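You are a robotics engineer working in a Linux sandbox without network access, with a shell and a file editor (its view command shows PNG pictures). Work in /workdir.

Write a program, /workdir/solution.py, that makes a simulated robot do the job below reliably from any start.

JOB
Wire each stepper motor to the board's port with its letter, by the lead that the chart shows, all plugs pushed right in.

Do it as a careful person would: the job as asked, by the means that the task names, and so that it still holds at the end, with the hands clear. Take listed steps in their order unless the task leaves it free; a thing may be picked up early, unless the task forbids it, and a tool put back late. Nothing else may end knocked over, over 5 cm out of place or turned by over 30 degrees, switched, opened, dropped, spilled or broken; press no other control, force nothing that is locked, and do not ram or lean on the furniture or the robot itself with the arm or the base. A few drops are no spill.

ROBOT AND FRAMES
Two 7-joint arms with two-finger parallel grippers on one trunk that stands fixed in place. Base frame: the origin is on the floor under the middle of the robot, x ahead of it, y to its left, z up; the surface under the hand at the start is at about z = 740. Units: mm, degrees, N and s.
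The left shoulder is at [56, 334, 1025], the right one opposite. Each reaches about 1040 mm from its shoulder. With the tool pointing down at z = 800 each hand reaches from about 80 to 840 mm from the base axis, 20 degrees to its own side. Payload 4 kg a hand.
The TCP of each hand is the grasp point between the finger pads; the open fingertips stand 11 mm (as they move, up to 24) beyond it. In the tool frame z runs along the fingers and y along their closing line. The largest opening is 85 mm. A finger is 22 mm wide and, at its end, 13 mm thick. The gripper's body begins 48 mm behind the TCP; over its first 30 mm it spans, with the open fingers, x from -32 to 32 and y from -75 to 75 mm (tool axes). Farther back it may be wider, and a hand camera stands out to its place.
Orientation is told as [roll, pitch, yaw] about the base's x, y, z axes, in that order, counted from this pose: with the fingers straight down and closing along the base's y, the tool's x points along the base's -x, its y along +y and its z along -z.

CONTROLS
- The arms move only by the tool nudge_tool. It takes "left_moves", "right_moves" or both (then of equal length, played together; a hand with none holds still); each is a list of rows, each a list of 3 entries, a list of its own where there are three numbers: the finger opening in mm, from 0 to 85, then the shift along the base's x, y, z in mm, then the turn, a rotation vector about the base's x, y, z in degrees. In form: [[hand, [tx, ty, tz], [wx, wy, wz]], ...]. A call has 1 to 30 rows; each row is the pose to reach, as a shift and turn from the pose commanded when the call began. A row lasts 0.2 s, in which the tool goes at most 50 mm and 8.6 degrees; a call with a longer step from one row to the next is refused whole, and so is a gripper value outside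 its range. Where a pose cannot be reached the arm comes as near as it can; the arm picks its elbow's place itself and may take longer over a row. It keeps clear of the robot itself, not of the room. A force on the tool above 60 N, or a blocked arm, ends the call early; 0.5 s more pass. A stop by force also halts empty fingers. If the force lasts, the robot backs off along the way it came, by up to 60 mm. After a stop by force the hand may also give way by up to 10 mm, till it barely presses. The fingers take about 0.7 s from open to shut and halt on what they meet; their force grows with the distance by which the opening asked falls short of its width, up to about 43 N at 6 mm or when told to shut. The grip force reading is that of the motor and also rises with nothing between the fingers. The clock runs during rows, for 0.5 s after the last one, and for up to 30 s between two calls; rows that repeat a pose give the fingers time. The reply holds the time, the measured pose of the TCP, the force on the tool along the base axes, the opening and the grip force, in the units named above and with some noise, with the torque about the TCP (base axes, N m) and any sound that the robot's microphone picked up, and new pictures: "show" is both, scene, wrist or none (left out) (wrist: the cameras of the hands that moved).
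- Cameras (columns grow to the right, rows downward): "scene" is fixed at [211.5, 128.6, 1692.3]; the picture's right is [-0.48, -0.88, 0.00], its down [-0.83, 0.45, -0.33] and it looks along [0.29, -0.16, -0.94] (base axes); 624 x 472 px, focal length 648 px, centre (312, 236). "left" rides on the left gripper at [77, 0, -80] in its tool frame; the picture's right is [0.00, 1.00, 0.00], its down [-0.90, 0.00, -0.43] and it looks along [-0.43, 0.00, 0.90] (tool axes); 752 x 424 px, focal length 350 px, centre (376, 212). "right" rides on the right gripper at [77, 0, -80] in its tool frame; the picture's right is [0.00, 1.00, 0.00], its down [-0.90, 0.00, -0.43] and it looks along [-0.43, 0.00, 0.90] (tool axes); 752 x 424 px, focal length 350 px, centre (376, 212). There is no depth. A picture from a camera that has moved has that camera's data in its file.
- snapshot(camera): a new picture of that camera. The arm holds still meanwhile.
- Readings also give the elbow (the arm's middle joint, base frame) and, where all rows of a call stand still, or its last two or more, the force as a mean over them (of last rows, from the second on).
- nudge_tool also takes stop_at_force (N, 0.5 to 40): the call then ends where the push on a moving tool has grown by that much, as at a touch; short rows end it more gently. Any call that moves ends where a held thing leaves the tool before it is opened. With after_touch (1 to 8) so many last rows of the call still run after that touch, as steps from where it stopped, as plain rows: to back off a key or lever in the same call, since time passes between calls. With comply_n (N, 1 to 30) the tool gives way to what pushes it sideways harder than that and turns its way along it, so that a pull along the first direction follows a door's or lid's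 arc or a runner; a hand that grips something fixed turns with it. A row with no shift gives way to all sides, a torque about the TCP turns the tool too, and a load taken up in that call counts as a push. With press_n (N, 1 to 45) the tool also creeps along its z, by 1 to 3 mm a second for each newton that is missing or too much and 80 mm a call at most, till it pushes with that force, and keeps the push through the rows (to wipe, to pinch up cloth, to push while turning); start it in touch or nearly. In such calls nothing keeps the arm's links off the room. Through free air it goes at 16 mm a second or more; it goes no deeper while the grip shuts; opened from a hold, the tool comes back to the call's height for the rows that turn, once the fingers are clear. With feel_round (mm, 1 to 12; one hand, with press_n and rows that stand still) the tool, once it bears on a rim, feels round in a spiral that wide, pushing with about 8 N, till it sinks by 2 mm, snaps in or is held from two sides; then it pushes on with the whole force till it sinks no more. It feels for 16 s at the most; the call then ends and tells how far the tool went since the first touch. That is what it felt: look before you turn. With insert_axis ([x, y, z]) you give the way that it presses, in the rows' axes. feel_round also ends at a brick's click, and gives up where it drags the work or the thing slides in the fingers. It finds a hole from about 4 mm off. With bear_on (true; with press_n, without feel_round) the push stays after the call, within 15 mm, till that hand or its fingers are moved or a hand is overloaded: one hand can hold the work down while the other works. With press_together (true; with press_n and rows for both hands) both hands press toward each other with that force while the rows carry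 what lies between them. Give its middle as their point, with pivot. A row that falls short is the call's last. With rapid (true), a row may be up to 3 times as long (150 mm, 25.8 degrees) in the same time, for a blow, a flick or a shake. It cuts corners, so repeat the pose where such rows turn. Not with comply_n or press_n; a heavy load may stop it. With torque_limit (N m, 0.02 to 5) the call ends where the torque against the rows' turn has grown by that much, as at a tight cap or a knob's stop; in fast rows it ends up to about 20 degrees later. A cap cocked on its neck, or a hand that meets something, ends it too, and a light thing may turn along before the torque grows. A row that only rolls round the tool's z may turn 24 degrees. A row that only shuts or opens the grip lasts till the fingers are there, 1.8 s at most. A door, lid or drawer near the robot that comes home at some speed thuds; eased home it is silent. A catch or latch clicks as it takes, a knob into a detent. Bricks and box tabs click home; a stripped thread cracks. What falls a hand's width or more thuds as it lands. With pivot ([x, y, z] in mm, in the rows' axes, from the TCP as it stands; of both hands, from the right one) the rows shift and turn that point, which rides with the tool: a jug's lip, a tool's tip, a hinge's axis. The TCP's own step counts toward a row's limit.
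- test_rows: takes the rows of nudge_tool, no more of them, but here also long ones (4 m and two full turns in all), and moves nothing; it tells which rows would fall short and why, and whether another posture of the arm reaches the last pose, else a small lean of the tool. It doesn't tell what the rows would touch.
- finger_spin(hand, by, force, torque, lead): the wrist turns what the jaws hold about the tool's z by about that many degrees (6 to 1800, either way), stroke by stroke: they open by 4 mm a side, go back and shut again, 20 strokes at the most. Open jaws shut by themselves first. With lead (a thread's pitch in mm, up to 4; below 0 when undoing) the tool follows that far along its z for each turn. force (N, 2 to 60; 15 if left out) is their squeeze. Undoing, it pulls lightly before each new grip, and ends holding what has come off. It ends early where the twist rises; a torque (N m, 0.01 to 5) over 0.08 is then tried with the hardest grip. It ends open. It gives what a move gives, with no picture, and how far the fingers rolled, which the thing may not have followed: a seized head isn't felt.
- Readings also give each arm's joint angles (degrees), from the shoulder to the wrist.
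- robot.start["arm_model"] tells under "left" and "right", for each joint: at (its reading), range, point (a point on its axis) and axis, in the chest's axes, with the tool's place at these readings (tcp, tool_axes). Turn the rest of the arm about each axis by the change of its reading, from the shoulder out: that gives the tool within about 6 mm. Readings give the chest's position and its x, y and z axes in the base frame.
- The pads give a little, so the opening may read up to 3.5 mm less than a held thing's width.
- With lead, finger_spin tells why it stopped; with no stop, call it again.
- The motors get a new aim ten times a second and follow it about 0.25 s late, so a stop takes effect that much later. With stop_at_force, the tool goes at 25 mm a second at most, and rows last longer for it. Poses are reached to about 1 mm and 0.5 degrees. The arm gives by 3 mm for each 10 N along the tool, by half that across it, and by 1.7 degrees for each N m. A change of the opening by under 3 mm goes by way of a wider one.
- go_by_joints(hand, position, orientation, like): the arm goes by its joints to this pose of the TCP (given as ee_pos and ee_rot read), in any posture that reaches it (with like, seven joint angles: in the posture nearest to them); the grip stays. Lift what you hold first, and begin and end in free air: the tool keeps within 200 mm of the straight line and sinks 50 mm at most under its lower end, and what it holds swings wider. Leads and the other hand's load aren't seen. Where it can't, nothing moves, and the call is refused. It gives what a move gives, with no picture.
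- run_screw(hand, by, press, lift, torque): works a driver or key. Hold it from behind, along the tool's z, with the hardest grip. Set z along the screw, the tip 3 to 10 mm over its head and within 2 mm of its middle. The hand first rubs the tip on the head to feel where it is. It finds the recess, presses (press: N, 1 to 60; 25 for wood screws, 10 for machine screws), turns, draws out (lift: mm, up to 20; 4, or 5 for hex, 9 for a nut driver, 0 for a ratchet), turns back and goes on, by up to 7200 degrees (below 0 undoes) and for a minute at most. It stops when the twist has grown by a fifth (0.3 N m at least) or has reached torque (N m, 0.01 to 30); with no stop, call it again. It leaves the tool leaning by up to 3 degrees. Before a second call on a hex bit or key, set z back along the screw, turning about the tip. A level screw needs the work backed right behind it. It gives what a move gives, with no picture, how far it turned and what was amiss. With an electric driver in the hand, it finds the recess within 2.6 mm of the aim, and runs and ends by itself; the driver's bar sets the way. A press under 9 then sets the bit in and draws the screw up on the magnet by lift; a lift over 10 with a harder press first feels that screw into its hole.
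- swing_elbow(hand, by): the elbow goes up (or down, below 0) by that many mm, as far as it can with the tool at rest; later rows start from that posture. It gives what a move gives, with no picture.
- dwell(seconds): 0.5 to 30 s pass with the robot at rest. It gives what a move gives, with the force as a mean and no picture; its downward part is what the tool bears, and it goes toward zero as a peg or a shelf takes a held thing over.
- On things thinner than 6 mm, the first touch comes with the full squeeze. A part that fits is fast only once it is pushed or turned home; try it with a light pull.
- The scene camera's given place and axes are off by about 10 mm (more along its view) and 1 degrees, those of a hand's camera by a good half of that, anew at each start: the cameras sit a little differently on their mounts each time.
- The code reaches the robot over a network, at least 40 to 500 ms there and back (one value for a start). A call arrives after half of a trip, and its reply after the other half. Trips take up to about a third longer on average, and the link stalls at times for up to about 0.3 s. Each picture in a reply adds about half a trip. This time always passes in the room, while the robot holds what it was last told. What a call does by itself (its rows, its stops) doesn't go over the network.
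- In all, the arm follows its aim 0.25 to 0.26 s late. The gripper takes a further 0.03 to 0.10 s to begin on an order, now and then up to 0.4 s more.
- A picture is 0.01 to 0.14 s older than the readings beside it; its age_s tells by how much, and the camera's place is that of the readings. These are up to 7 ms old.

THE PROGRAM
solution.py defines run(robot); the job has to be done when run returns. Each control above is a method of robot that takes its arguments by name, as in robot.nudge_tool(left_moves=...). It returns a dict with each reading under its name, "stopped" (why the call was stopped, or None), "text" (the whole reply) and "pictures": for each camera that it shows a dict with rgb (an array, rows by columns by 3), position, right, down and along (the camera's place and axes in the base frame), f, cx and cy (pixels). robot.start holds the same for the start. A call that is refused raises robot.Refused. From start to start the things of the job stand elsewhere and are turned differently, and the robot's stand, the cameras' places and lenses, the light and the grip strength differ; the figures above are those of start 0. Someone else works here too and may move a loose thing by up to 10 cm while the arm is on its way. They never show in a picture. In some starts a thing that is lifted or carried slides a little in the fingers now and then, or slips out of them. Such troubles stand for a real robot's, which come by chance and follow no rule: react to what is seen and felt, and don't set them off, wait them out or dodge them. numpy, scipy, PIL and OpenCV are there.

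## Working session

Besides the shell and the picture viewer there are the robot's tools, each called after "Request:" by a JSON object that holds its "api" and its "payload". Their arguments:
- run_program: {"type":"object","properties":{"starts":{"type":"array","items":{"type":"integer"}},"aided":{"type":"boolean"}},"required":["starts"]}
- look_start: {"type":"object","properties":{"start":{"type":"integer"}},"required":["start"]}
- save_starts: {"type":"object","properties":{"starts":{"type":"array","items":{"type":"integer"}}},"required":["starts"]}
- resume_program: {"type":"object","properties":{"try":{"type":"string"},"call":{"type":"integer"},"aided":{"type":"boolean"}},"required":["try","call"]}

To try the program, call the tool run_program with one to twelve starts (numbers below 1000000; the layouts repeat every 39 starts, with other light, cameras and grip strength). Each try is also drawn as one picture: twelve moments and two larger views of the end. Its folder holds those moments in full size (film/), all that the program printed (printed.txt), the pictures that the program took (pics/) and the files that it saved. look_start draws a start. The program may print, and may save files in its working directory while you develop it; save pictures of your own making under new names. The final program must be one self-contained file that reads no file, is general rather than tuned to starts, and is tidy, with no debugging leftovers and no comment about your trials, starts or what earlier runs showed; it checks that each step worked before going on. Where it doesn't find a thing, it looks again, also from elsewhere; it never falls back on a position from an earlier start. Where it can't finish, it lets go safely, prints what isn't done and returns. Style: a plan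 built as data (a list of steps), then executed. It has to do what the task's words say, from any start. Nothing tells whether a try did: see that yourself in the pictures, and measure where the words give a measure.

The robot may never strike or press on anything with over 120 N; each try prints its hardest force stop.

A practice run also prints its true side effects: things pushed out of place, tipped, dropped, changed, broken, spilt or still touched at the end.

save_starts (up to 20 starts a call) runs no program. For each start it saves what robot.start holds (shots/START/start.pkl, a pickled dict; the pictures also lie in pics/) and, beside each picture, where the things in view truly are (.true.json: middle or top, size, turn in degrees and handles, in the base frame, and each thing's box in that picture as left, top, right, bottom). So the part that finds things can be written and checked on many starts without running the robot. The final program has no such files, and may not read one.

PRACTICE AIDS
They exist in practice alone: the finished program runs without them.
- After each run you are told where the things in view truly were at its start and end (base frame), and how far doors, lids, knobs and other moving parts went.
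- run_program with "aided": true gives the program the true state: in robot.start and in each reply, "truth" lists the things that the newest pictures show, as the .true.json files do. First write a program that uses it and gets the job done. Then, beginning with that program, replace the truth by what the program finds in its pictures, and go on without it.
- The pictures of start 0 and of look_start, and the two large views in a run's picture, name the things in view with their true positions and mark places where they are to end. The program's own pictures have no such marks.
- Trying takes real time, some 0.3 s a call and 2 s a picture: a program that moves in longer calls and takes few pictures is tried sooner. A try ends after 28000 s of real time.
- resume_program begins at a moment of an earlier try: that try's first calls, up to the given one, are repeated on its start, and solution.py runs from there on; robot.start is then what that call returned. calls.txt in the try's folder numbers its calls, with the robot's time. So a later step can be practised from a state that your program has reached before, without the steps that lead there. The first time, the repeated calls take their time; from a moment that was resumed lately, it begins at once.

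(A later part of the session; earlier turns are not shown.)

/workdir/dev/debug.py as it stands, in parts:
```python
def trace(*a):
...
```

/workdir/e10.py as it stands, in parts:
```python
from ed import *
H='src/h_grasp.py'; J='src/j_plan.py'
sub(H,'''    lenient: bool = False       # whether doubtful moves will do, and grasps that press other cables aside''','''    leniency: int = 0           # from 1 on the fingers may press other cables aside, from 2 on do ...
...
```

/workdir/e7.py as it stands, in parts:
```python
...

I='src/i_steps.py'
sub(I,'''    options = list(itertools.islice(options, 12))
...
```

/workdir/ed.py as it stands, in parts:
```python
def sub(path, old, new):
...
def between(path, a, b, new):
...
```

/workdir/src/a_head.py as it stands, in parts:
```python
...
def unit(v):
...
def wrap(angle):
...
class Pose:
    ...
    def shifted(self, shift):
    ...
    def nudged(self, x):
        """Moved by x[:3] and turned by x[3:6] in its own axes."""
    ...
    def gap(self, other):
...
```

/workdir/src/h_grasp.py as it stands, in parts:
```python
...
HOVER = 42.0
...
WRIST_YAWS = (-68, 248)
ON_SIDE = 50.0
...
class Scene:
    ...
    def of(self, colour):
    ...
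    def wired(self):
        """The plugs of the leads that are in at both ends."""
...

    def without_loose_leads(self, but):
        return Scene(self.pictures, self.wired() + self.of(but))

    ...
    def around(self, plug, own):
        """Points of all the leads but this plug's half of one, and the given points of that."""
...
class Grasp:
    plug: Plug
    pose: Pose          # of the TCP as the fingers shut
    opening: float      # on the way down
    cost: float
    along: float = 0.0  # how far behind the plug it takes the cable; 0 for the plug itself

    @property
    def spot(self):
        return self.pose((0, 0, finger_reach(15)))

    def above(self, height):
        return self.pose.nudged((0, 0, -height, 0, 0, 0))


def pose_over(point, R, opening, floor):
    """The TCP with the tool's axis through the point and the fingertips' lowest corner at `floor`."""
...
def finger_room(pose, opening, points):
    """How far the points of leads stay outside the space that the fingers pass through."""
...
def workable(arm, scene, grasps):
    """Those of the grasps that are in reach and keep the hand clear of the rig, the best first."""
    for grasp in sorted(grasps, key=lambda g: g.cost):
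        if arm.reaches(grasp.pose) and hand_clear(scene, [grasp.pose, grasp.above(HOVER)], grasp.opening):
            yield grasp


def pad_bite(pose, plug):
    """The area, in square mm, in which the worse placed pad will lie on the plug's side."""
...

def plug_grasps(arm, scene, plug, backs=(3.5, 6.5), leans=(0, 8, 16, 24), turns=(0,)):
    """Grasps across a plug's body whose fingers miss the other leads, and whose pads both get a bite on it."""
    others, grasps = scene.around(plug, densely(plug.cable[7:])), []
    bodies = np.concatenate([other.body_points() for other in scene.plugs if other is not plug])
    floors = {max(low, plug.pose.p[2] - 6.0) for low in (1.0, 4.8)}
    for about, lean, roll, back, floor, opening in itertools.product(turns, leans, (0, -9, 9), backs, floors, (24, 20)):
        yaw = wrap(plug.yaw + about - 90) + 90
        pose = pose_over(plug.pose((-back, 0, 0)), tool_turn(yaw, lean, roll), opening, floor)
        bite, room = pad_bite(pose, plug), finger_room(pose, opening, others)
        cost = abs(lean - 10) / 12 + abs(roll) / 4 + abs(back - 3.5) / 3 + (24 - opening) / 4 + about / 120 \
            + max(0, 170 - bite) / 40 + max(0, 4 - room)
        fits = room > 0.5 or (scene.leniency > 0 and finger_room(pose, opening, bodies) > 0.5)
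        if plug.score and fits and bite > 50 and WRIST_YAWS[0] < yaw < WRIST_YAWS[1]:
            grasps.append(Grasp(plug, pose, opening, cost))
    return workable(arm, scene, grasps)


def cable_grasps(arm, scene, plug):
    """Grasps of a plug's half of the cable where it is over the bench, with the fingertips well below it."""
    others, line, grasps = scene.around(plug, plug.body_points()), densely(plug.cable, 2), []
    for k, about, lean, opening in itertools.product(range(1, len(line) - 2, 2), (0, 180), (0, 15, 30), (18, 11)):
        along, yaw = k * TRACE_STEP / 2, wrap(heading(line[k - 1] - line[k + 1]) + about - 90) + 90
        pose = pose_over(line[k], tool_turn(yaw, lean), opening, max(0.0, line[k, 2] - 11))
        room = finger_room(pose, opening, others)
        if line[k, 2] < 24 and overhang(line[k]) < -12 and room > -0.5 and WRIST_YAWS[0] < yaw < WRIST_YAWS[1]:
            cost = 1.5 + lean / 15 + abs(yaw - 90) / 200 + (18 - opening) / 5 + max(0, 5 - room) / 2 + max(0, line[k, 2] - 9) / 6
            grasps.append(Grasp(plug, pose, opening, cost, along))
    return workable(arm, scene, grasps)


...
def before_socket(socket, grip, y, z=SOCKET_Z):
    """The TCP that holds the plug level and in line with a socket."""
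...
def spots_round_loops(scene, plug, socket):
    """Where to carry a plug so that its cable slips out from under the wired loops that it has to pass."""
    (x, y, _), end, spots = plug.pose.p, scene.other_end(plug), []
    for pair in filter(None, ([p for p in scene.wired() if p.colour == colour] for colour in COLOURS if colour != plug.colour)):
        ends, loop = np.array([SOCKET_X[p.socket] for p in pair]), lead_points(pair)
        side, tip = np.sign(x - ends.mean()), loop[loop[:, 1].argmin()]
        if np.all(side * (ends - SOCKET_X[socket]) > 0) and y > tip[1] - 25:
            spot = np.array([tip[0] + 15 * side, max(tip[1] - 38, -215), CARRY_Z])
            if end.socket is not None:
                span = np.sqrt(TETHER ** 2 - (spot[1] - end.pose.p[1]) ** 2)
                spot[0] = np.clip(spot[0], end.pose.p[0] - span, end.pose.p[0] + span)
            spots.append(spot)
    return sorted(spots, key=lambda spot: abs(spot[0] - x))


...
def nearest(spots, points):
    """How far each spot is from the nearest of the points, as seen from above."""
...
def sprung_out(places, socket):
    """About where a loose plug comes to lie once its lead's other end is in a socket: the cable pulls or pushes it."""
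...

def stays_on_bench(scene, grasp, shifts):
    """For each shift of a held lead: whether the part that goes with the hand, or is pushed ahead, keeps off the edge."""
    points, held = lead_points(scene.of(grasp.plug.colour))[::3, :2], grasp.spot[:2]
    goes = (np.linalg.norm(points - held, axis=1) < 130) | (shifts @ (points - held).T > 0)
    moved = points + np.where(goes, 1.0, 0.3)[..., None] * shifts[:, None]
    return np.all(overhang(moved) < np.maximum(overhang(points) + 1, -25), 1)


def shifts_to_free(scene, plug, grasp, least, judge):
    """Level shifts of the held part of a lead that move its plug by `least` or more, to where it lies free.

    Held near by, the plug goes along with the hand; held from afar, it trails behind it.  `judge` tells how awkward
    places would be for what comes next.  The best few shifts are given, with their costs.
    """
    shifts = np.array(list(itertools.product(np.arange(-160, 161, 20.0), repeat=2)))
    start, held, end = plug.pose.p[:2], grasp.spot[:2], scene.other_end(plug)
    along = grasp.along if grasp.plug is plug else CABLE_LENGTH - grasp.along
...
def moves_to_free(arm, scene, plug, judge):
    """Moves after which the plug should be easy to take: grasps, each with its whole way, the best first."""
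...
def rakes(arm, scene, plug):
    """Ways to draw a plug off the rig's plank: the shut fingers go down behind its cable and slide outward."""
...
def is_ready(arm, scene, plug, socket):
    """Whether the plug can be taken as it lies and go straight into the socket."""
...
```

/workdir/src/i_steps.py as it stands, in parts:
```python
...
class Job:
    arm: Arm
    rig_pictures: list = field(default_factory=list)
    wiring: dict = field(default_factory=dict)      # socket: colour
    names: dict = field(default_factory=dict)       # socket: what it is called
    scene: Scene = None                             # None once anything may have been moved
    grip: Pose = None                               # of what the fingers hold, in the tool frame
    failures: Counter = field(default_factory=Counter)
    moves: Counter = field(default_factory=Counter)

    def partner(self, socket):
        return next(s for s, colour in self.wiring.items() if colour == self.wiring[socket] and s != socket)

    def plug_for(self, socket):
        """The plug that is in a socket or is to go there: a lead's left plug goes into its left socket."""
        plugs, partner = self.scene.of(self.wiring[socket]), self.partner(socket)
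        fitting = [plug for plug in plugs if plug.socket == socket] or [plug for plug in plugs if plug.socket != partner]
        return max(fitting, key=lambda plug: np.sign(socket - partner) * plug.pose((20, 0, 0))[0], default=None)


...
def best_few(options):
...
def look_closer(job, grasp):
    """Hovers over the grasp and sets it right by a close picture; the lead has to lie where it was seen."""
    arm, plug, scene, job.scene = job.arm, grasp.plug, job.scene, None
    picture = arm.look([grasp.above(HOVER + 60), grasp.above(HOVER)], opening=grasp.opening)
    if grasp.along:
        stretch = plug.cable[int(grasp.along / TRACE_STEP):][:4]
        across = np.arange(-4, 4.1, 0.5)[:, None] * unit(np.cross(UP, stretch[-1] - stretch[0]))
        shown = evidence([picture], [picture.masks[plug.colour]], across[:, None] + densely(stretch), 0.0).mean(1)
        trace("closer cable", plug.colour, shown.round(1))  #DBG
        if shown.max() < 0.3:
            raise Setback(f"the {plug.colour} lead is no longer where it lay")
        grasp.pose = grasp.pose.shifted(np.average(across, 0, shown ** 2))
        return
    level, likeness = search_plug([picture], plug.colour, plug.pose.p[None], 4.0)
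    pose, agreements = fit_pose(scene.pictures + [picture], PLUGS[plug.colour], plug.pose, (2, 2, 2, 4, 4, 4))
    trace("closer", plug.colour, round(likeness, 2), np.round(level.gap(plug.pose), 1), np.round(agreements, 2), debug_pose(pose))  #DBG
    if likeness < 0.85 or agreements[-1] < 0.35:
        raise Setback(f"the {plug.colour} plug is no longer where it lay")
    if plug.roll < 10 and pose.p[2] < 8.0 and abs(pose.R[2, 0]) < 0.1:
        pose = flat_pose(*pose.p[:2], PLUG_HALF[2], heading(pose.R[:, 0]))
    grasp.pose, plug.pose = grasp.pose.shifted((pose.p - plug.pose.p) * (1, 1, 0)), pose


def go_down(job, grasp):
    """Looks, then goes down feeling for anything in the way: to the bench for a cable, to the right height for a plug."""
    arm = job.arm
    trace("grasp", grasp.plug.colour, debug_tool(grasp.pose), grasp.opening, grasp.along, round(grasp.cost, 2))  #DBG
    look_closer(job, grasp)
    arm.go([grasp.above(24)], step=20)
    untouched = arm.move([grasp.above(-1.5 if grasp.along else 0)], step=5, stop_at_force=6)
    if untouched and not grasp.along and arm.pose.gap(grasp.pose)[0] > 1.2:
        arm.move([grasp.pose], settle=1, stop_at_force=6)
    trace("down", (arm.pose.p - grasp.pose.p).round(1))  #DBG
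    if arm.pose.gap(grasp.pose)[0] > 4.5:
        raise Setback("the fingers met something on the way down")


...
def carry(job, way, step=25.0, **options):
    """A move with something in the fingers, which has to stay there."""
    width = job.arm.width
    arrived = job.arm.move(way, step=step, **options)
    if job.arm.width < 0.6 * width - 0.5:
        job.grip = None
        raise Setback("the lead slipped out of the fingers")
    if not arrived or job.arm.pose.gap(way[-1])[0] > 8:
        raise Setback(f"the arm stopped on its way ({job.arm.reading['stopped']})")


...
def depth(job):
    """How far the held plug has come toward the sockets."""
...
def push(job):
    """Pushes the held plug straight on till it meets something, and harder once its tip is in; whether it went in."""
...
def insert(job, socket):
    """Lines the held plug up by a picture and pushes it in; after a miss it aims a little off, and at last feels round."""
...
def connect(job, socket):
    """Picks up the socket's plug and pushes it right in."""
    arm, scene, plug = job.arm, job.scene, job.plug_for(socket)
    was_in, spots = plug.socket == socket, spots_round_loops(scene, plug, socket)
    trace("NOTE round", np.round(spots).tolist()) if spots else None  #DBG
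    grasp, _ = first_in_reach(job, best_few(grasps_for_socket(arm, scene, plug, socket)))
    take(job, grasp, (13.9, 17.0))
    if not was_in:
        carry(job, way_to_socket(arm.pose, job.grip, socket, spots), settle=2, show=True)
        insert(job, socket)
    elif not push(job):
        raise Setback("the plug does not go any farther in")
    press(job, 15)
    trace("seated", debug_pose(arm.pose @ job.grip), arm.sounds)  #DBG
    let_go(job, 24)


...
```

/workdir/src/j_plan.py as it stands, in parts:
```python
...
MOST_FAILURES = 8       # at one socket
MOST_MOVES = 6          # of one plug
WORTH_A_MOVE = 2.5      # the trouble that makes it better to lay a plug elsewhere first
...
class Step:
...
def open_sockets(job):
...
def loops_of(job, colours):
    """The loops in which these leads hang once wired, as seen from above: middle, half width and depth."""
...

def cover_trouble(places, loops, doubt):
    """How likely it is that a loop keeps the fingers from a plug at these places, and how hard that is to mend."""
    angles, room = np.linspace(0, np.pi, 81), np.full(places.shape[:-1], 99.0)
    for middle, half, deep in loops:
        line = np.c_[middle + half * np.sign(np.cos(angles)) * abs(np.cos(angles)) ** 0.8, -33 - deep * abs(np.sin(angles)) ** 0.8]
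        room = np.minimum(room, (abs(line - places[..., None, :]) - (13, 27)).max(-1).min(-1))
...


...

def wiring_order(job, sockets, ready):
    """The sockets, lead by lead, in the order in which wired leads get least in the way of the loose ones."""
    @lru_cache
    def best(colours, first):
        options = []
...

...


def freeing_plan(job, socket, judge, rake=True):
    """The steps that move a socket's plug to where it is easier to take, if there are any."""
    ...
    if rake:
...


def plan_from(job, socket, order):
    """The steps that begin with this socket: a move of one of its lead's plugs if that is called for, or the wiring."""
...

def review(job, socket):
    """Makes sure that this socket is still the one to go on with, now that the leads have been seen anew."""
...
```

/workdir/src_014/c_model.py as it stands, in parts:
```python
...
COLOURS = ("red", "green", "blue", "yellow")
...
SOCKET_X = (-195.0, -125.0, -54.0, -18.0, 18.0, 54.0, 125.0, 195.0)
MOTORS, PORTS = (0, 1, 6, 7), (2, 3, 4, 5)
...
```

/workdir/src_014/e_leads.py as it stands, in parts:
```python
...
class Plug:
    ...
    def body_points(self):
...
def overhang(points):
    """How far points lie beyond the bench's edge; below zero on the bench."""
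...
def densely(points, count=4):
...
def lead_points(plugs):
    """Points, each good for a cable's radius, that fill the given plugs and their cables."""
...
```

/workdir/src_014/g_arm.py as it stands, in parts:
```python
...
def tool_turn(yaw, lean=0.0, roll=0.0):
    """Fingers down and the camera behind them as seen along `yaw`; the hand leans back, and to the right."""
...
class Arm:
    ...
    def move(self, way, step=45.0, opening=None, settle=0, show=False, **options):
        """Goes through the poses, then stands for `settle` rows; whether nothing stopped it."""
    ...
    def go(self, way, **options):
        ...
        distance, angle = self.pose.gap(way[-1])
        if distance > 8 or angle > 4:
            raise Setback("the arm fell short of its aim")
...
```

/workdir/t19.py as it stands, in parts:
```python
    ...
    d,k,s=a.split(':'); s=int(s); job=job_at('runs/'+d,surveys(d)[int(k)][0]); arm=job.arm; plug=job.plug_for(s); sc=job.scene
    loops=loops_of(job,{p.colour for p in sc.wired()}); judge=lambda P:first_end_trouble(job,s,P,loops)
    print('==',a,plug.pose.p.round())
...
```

```bash
cd /workdir; cat > e11.py <<'E'
from ed import *
H='src/h_grasp.py'; J='src/j_plan.py'; I='src/i_steps.py'
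sub('src/g_arm.py','if distance > 8 or angle > 4:','if distance > 18 or angle > 6:')
sub(I,'job.arm.pose.gap(way[-1])[0] > 8:','job.arm.pose.gap(way[-1])[0] > 12:')
# slide-in grasps
sub(H,'''    along: float = 0.0  # how far behind the plug it takes the cable; 0 for the plug itself
''','''    along: float = 0.0  # how far behind the plug it takes the cable; 0 for the plug itself
    entry: tuple = (0, 0, 0)    # how far off the fingers go down, to slide in from there and push a cable aside
''')
sub(H,'''        return self.pose.nudged((0, 0, -height, 0, 0, 0))
''','''        return self.pose.shifted(self.entry).nudged((0, 0, -height, 0, 0, 0))
''')
sub(H,'[grasp.pose, grasp.above(HOVER)], grasp.opening','[grasp.pose, grasp.above(0), grasp.above(HOVER)], grasp.opening')
between(H,'def plug_grasps(','def cable_grasps(','''def plug_grasps(arm, scene, plug, backs=(3.5, 6.5), leans=(0, 8, 16, 24), turns=(0,)):
    """Grasps across a plug's body whose fingers come down beside the other leads, and whose pads both get a bite."""
    others, grasps = scene.around(plug, densely(plug.cable[7:])), []
    bodies = np.concatenate([other.body_points() for other in scene.plugs if other is not plug])
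    unpressable = np.r_[bodies, others[others[:, 2] > 9]]
    floors = {max(low, plug.pose.p[2] - 6.0) for low in (1.0, 4.8)}
    for about, lean, roll, back, floor, opening in itertools.product(turns, leans, (0, -9, 9), backs, floors, (24, 20)):
        yaw = wrap(plug.yaw + about - 90) + 90
        pose = pose_over(plug.pose((-back, 0, 0)), tool_turn(yaw, lean, roll), opening, floor)
        bite = pad_bite(pose, plug)
        if not plug.score or bite < 50 or not WRIST_YAWS[0] < yaw < WRIST_YAWS[1]:
            continue
        cost = abs(lean - 10) / 12 + abs(roll) / 4 + abs(back - 3.5) / 3 + (24 - opening) / 4 + about / 120 + max(0, 170 - bite) / 40
        for slide in (0, 16, -16, 26, -26, 36, -36) if roll == 0 and opening == 24 and plug.socket is None else (0,):
            entry = slide * unit(plug.pose.R[:, 0] * (1, 1, 0))
            room = finger_room(pose.shifted(entry), opening, others)
            fits = room > 0.5 or (scene.leniency > 0 and finger_room(pose.shifted(entry), opening, unpressable) > 0.5)
            if fits and (not slide or min(finger_room(pose.shifted(k * entry), opening, bodies) for k in (0, 0.5)) > 0.5):
                grasps.append(Grasp(plug, pose, opening, cost + max(0, 4 - room) + (2 + abs(slide) / 12) * bool(slide), 0.0, entry))
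            if room > 4:
                break
    return workable(arm, scene, grasps)


''')
sub(I,'''    if untouched and not grasp.along and arm.pose.gap(grasp.pose)[0] > 1.2:
        arm.move([grasp.pose], settle=1, stop_at_force=6)
''','''    if untouched and np.any(grasp.entry):
        untouched = arm.move([grasp.pose], step=5, stop_at_force=6)
    if untouched and not grasp.along and arm.pose.gap(grasp.pose)[0] > 1.2:
        arm.move([grasp.pose], settle=1, stop_at_force=6)
''')
sub(I,'''grasp.along, round(grasp.cost, 2))  #DBG
''','''grasp.along, round(grasp.cost, 2))  #DBG
    trace("NOTE slide", np.round(grasp.entry)) if np.any(grasp.entry) else None  #DBG
''')
# tolerant second look
sub(I,'''    if likeness < 0.85 or agreements[-1] < 0.35:
        raise''','''    if likeness < 0.85 or (agreements[-1] < 0.35 and np.linalg.norm(job.doubted - plug.pose.p) > 8):
        job.doubted = plug.pose.p
        raise''')
sub(I,'''    failures: Counter =''','''    doubted: tuple = (0, 0, 0)                      # where a plug last looked different from close by
    failures: Counter =''')
sub(I,'''    elif not push(job):
''','''    elif not arm.move([before_socket(socket, job.grip, depth(job))], step=5) or not push(job):
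''')
# the free bench
between(H,'def stays_on_bench(','def shifts_to_free(','''def off_limits(points):
    """How far points lie over the bench's edge, on the rig or in the things to its right; below zero clear of these."""
    x, y = points[..., 0], points[..., 1]
    return np.max([overhang(points), np.minimum(x - 335, y + 135), np.minimum(y - 8, 240 - abs(x))], 0)


def stays_on_bench(scene, grasp, shifts):
    """For each shift of a held lead: whether the part that goes with the hand, or is pushed ahead, keeps off the limits."""
    points, held = lead_points(scene.of(grasp.plug.colour))[::3], grasp.spot[:2]
    points = points[points[:, 2] < 25, :2]
    goes = (np.linalg.norm(points - held, axis=1) < 130) | (shifts @ (points - held).T > 0)
    moved = points + np.where(goes, 1.0, 0.3)[..., None] * shifts[:, None]
    return np.all(off_limits(moved) < np.maximum(off_limits(points) + 1, -25), 1)


''')
between(J,'def cover_trouble(','def wiring_order(','''def loop_room(places, loops):
    """How much room the fingers have beside the loops' strands when they take a plug at these places."""
    angles, room = np.linspace(0, np.pi, 81), np.full(places.shape[:-1], 99.0)
    for middle, half, deep in loops:
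        line = np.c_[middle + half * np.sign(np.cos(angles)) * abs(np.cos(angles)) ** 0.8, -33 - deep * abs(np.sin(angles)) ** 0.8]
        room = np.minimum(room, (abs(line - places[..., None, :]) - (13, 27)).max(-1).min(-1))
    return room


def hook_trouble(job, socket, places, loops, doubt):
    """How far a plug carried from these places to its socket drags the loops that its cable passes under.

    From inside a loop it stays hooked round the strand that it crosses; from outside it can go round the loop's tip.
    """
    x, y, side, cost = places[..., 0], places[..., 1], np.sign(job.partner(socket) - socket), 0.0
    for middle, half, deep in loops:
        size = ((abs(x - middle) / half) ** 2.5 + (np.maximum(0, -33 - y) / deep) ** 2.5) ** 0.4
        inside = np.interp((1 - 1 / np.maximum(size, 0.1)) * np.hypot(x - middle, y + 33), (-doubt, doubt), (1, 0))
        under = np.interp(y + 33 + deep, (-15, 70), (0, 1))
        before, past = (1 - inside) * under * (side * (middle - x) > 0), side * (SOCKET_X[socket] - middle)
        if past > half:
            cost = cost + inside * (0.5 + (past - half) / 20) + before * (1.0 + (past - half) / 75)
        else:
            cost = cost + inside * 0.3 + before * (0.5 + max(0, past + half) / 50)
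    return cost


def first_end_trouble(job, socket, loops, places):
    """How awkward it is to take a socket's plug from these places, once these loops are wired."""
    covered = np.interp(loop_room(places, loops), (-8, 8), (1, 0)) * np.interp(places[..., 1], (-120, -60), (2, 4))
    return covered + hook_trouble(job, socket, places, loops, 8)


def far_end_trouble(job, socket, loops, loose, places):
    """The same for a plug that is first pulled or pushed from these places, as its lead's other plug goes in."""
    places = sprung_out(places, job.partner(socket))
    x, y = places[..., 0], places[..., 1]
    covered = np.interp(loop_room(places, loops), (-25, 25), (1, 0)) * np.interp(y, (-170, -60), (2, 7))
    return covered + hook_trouble(job, socket, places, loops, 20) + 3.0 * ((x > 305) & (y > -150)) \\
        + np.interp(overhang(places), (-30, -10), (0, 8)) + np.interp(nearest(places, loose), (12, 28), (1.0, 0)) \\
        + np.interp(y, (-60, -30), (0, 2.5))


def outlook(job, sockets, later):
    """For the plugs of one lead, wired in this order ahead of the `later` colours: the socket, a judge of places, the
    trouble if the plug is left where it lies, and the trouble if it is laid in a better place now.
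    """
    scene, colour = job.scene, job.wiring[sockets[0]]
    loops = loops_of(job, set(COLOURS) - later - {colour})
    loose = lead_points([plug for plug in scene.plugs if plug.colour in later])
    judges = partial(first_end_trouble, job, sockets[0], loops), partial(far_end_trouble, job, sockets[-1], loops, loose)
    for socket, judge in zip(sockets, judges):
        plug = job.plug_for(socket)
        costs = judge(np.array([plug.pose.p[:2]] + [(plug.pose.p[0], y) for y in (-100, -135, -170, -200)]))
        getting_out = first_end_trouble(job, socket, loops_of(job, scene.wired_colours() - {colour}), plug.pose.p[:2]) / 2
        movable = plug.socket is None and job.moves[socket] + job.failures[socket] < 3
        yield socket, judge, costs[0], costs[1:].min() + WORTH_A_MOVE + getting_out if movable else np.inf


def trouble(job, sockets, later):
    """How awkward it will be to wire one lead into these sockets, in this order, ahead of the `later` colours."""
    lies_under = sum((job.wiring[sockets[0]], other) in job.scene.crossings for other in later)
    return 2.0 * lies_under + 0.5 * (sockets[-1] in MOTORS) + sum(min(costs) for _, _, *costs in outlook(job, sockets, later))


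''')
sub(H,'''    def without_loose_leads(''','''    def wired_colours(self):
        return {plug.colour for plug in self.wired()}

    def without_loose_leads(''')
sub(H,'''    for pair in filter(None, ([p for p in scene.wired() if p.colour == colour] for colour in COLOURS if colour != plug.colour)):
''','''    for pair in map(scene.of, scene.wired_colours() - {plug.colour}):
''')
between(J,'def plan_from(','def review(','''def staging_plan(job, order):
    """The steps, if any, that lay a plug out of the way of trouble before the leads ahead of it are wired."""
    leads = [(colour, tuple(sockets)) for colour, sockets in itertools.groupby(order, job.wiring.get)]
    for k, (_, sockets) in enumerate(leads):
        for socket, judge, left, moved in outlook(job, sockets, {colour for colour, _ in leads[k + 1:]}):
            trace("NOTE stage", socket, round(left, 1), round(moved, 1)) if left > moved else None  #DBG
            if left > moved and (plan := freeing_plan(job, socket, judge, left - 1)):
                return plan
    return []


def plan_from(job, socket, order):
    """The steps that begin with this socket: a move of its plug if that is called for, or else the wiring."""
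    scene, plug, far_end = job.scene, job.plug_for(socket), job.plug_for(job.partner(socket))
    loops = loops_of(job, scene.wired_colours() - {plug.colour})
    ready = is_ready(job.arm, scene, plug, socket)
    if not ready or job.failures[socket] > 2 * job.moves[socket] + 2:
        if plan := freeing_plan(job, socket, partial(first_end_trouble, job, socket, loops)):
            return plan
    pushed_off = plug.socket is None and far_end.socket is None and overhang(sprung_out(far_end.pose.p[:2], socket)) > -5
    if not ready or (pushed_off and scene.leniency < 2):
        return []
    rest = [(Step(review, (s,)), Step(connect, (s,)), Step(survey)) for s in order if s != socket]
    return [Step(connect, (socket,)), Step(survey), *itertools.chain(*rest)]


def wiring_plan(job):
    """The steps that are left, from the leads as they lie.

    Plugs that lie on their side, against the rig or where loops will fall are moved first.  After that the plan begins
    with the first socket that can be worked on; other cables are pressed on only to finish a lead or as a last resort.
    """
    arm, scene = job.arm, replace(job.scene, leniency=0)
    plugs = {s: job.plug_for(s) for s in open_sockets(job) if job.plug_for(s) and job.failures[s] < MOST_FAILURES}
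    ready = {s for s, plug in plugs.items() if is_ready(arm, scene, plug, s)}
    order = wiring_order(job, list(plugs), ready)
    urgent = [s for s in order if s not in ready and job.moves[s] + job.failures[s] < 2
              and (plugs[s].roll > ON_SIDE or plugs[s].pose.p[1] > -60)
              and not is_ready(arm, scene.without_loose_leads(job.wiring[s]), plugs[s], s)]
    begun = [s for s in order[:1] if job.partner(s) not in plugs]
    for sockets, leniency in ((urgent, 0), (None, 0), (begun, 0), (begun, 1), (order, 0), (order, 1), (order, 2)):
        job.scene = replace(scene, leniency=leniency)
        plans = [staging_plan(job, order)] if sockets is None else (plan_from(job, socket, order) for socket in sockets)
        if plan := next(filter(None, plans), None):
            trace("NOTE lenient", leniency) if leniency else None  #DBG
            return plan
    return []


''')
between(J,'def freeing_plan(','def staging_plan(','''def freeing_plan(job, socket, judge, most=np.inf):
    """The steps, if there are any, that move a socket's plug to a place that is judged better than `most`."""
    arm, scene, plug = job.arm, job.scene, job.plug_for(socket)
    ways = [(lay_free, moves_to_free(arm, scene, plug, lambda places: np.where((c := judge(places)) < most, c, np.inf)))]
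    if np.isinf(most):
        ways.insert((job.moves[socket] + job.failures[socket]) % 3 // 2, (rake_out, rakes(arm, scene, plug)))
    for action, moves in ways:
        if job.moves[socket] < MOST_MOVES and (options := best_few(moves)):
            return [Step(action, (socket, options)), Step(survey)]
    return []


''')
E
python3 e11.py; sed -i 's/judge=lambda P:first_end_trouble(job,s,P,loops)/judge=lambda P:first_end_trouble(job,s,loops,P)/' t19.py
python3 t14.py 016_start110:0,10 016_start84:0,1,14 016_start85:0,2 016_start103:0 014_start61:3 014_start41:0,8 014_start42:0 2>&1 | cut -c1-200
```

```text
== 016_start110 0 (6, 'read ') order 18.9 (1, 2, 0, 4, 6, 5, 7, 3) {0, 1, 2, 3, 4, 5, 6, 7}
NOTE stage 5 13.8 3.2
  -> [('lay_', 5)] 1.6 [-81. -37.   6.] 9
       (np.float64(5.88), True) 0.0 [-82.8, -37.4, 29.1] y-175.0 l-0.0 r0.0 -> [-183. -177.   30.]
       (np.float64(5.88), True) 0.0 [-82.8, -37.4, 29.1] y-175.0 l-0.0 r0.0 -> [-203. -177.   30.]
== 016_start110 10 (51, 'conn6') order 15.0 (5, 3, 7) {3}
NOTE stage 5 7.5 6.3
NOTE lenient 1
  -> [('conn', 5)] 0.8 [[-128. -168.   62.]
 [-103. -204.   62.]]
== 016_start84 0 (6, 'read ') order 19.0 (0, 4, 6, 5, 7, 3, 1, 2) {0, 1, 2, 3, 4, 7}
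  -> [('lay_', 6)] 1.5 [333.  27.   8.] 6
       (np.float64(7.0), True) 20.0 [288.9, 12.0, 26.3] y23.7 l15.0 r-0.0 -> [ 229. -108.   27.]
       (np.float64(7.17), True) 28.0 [281.6, 8.2, 26.3] y26.7 l15.0 r0.0 -> [ 222. -112.   27.]
== 016_start84 1 (10, 'lay_6') order 17.9 (0, 4, 7, 3, 1, 2, 6, 5) {0, 1, 2, 3, 4, 6, 7}
NOTE stage 2 7.7 2.5
  -> [('lay_', 2)] 5.2 [105. -35.   7.] 12
       (np.float64(7.36), True) 20.0 [70.7, -41.5, 26.3] y-178.7 l15.0 r0.0 -> [ 111. -182.   27.]
       (np.float64(7.36), True) 20.0 [70.7, -41.5, 26.3] y-178.7 l15.0 r0.0 -> [ 131. -182.   27.]
== 016_start84 14 (72, 'rake5') order 11.8 (5,) {5}
NOTE stage 5 8.5 6.8
  -> [('conn', 5)] 1.1 [[-119. -172.   62.]
 [ -98. -211.   62.]]
== 016_start85 0 (6, 'read ') order 17.3 (0, 4, 7, 3, 6, 5, 1, 2) {0, 1, 2, 3, 4, 5, 6, 7}
NOTE stage 3 2.8 2.7
  -> [('lay_', 3)] 1.9 [ -95. -133.    7.] 12
       (np.float64(1.32), True) 0.0 [-88.6, -131.9, 26.8] y-168.9 l10.0 r0.0 -> [ -89. -172.   28.]
       (np.float64(1.32), True) 0.0 [-88.6, -131.9, 26.8] y-168.9 l10.0 r0.0 -> [-109. -172.   28.]
== 016_start85 2 (16, 'conn4') order 17.9 (7, 3, 6, 5, 1, 2) {1, 2, 5, 6, 7}
  -> [('lay_', 3)] 2.1 [ -95. -134.    5.] 12
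       (np.float64(10.02), False) 132.0 [115.5, -95.0, 24.3] y172.8 l-0.0 r0.0 -> [ 196. -215.   25.]
       (np.float64(9.49), False) 76.0 [170.5, -85.7, 24.3] y17.8 l-0.0 r0.0 -> [ 270. -206.   25.]
== 016_start103 0 (6, 'read ') order 19.9 (1, 2, 0, 4, 6, 5, 7, 3) {0, 1, 2, 3, 4, 5, 6, 7}
NOTE stage 0 3.8 2.5
  -> [('lay_', 0)] 2.7 [-133.  -43.    6.] 12
       (np.float64(5.14), True) 20.0 [-92.5, -50.8, 24.3] y168.0 l-0.0 r0.0 -> [-213.  -91.   25.]
       (np.float64(5.14), True) 20.0 [-92.5, -50.8, 24.3] y168.0 l-0.0 r0.0 -> [-193.  -91.   25.]
== 014_start61 3 (21, 'conn6') order 16.0 (5, 3, 7, 0, 4) {0, 3, 4, 7}
NOTE stage 4 5.5 3.9
  -> [('lay_', 4)] 1.2 [ 112. -130.    7.] 12
       (np.float64(6.03), True) 0.0 [105.2, -128.6, 26.9] y-11.9 l10.0 r0.0 -> [ 205. -209.   28.]
       (np.float64(6.03), True) 0.0 [105.2, -128.6, 26.9] y-11.9 l10.0 r0.0 -> [ 185. -209.   28.]
== 014_start41 0 (6, 'read ') order 19.2 (7, 3, 1, 2, 0, 4, 6, 5) {0, 1, 2, 3, 4, 5, 6, 7}
NOTE stage 2 8.0 2.5
  -> [('lay_', 2)] 1.7 [  74. -247.    6.] 12
       (np.float64(2.02), True) 0.0 [68.1, -242.9, 26.8] y-37.8 l10.0 r0.0 -> [  88. -203.   28.]
       (np.float64(2.02), True) 0.0 [68.1, -242.9, 26.8] y-37.8 l10.0 r0.0 -> [ 108. -203.   28.]
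== 014_start41 8 (44, 'conn5') order 14.0 (1, 2) {1, 2}
NOTE stage 2 8.0 2.6
  -> [('lay_', 2)] 2.1 [  74. -248.    6.] 12
       (np.float64(1.92), True) 0.0 [68.5, -243.4, 26.8] y-35.3 l10.0 r-0.0 -> [  88. -203.   28.]
       (np.float64(1.92), True) 0.0 [68.5, -243.4, 26.8] y-35.3 l10.0 r-0.0 -> [ 148. -203.   28.]
== 014_start42 0 (6, 'read ') order 14.6 (1, 2, 0, 4, 3, 7, 6, 5) {0, 1, 2, 3, 4, 5, 6}
NOTE stage 5 9.1 2.7
  -> [('lay_', 5)] 0.8 [-90. -96.   7.] 12
       (np.float64(7.65), True) 0.0 [-86.7, -96.6, 29.1] y165.9 l-0.0 r0.0 -> [-107. -157.   30.]
       (np.float64(7.65), True) 0.0 [-86.7, -96.6, 29.1] y165.9 l-0.0 r0.0 -> [-127. -157.   30.]
```

```bash
cd /workdir && ls && wc -l src/*.py && cat build.sh
```

```text
__pycache__
ba0.py
base.py
build.sh
colstat.py
dev
e1.py
e10.py
e11.py
e2.py
e3.py
e4.py
e5.py
e6.py
e7.py
e8.py
e9.py
ed.py
exp_common.py
fitdims.py
fitplug.py
g.py
geo.py
lib.py
mont.py
pairs.pkl
pairs.py
pics
rigs.pkl
runs
seq.sh
shots
show.sh
sl.sh
solution.py
src
src_014
start0
t1.py
t10.py
t11.py
t12.py
t13.py
t14.py
t15.py
t16.py
t17.py
t18.py
t19.py
t2.py
t3.py
t4.py
t5.py
t6.py
t7.py
t8.py
t9.py
v
v.py
   80 src/a_head.py
  103 src/b_pic.py
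  114 src/c_model.py
  127 src/d_fit.py
  166 src/e_leads.py
   87 src/f_read.py
  134 src/g_arm.py
  326 src/h_grasp.py
  313 src/i_steps.py
  214 src/j_plan.py
 1664 total
#!/bin/bash
# build.sh final | dev [extra files]
cd /workdir
if [ "$1" = final ]; then cat src/*.py | grep -v '#DBG$' > solution.py
else shift; cat src/*.py dev/debug.py "$@" > solution.py; fi
python3 -m py_compile solution.py && wc -l solution.py
```

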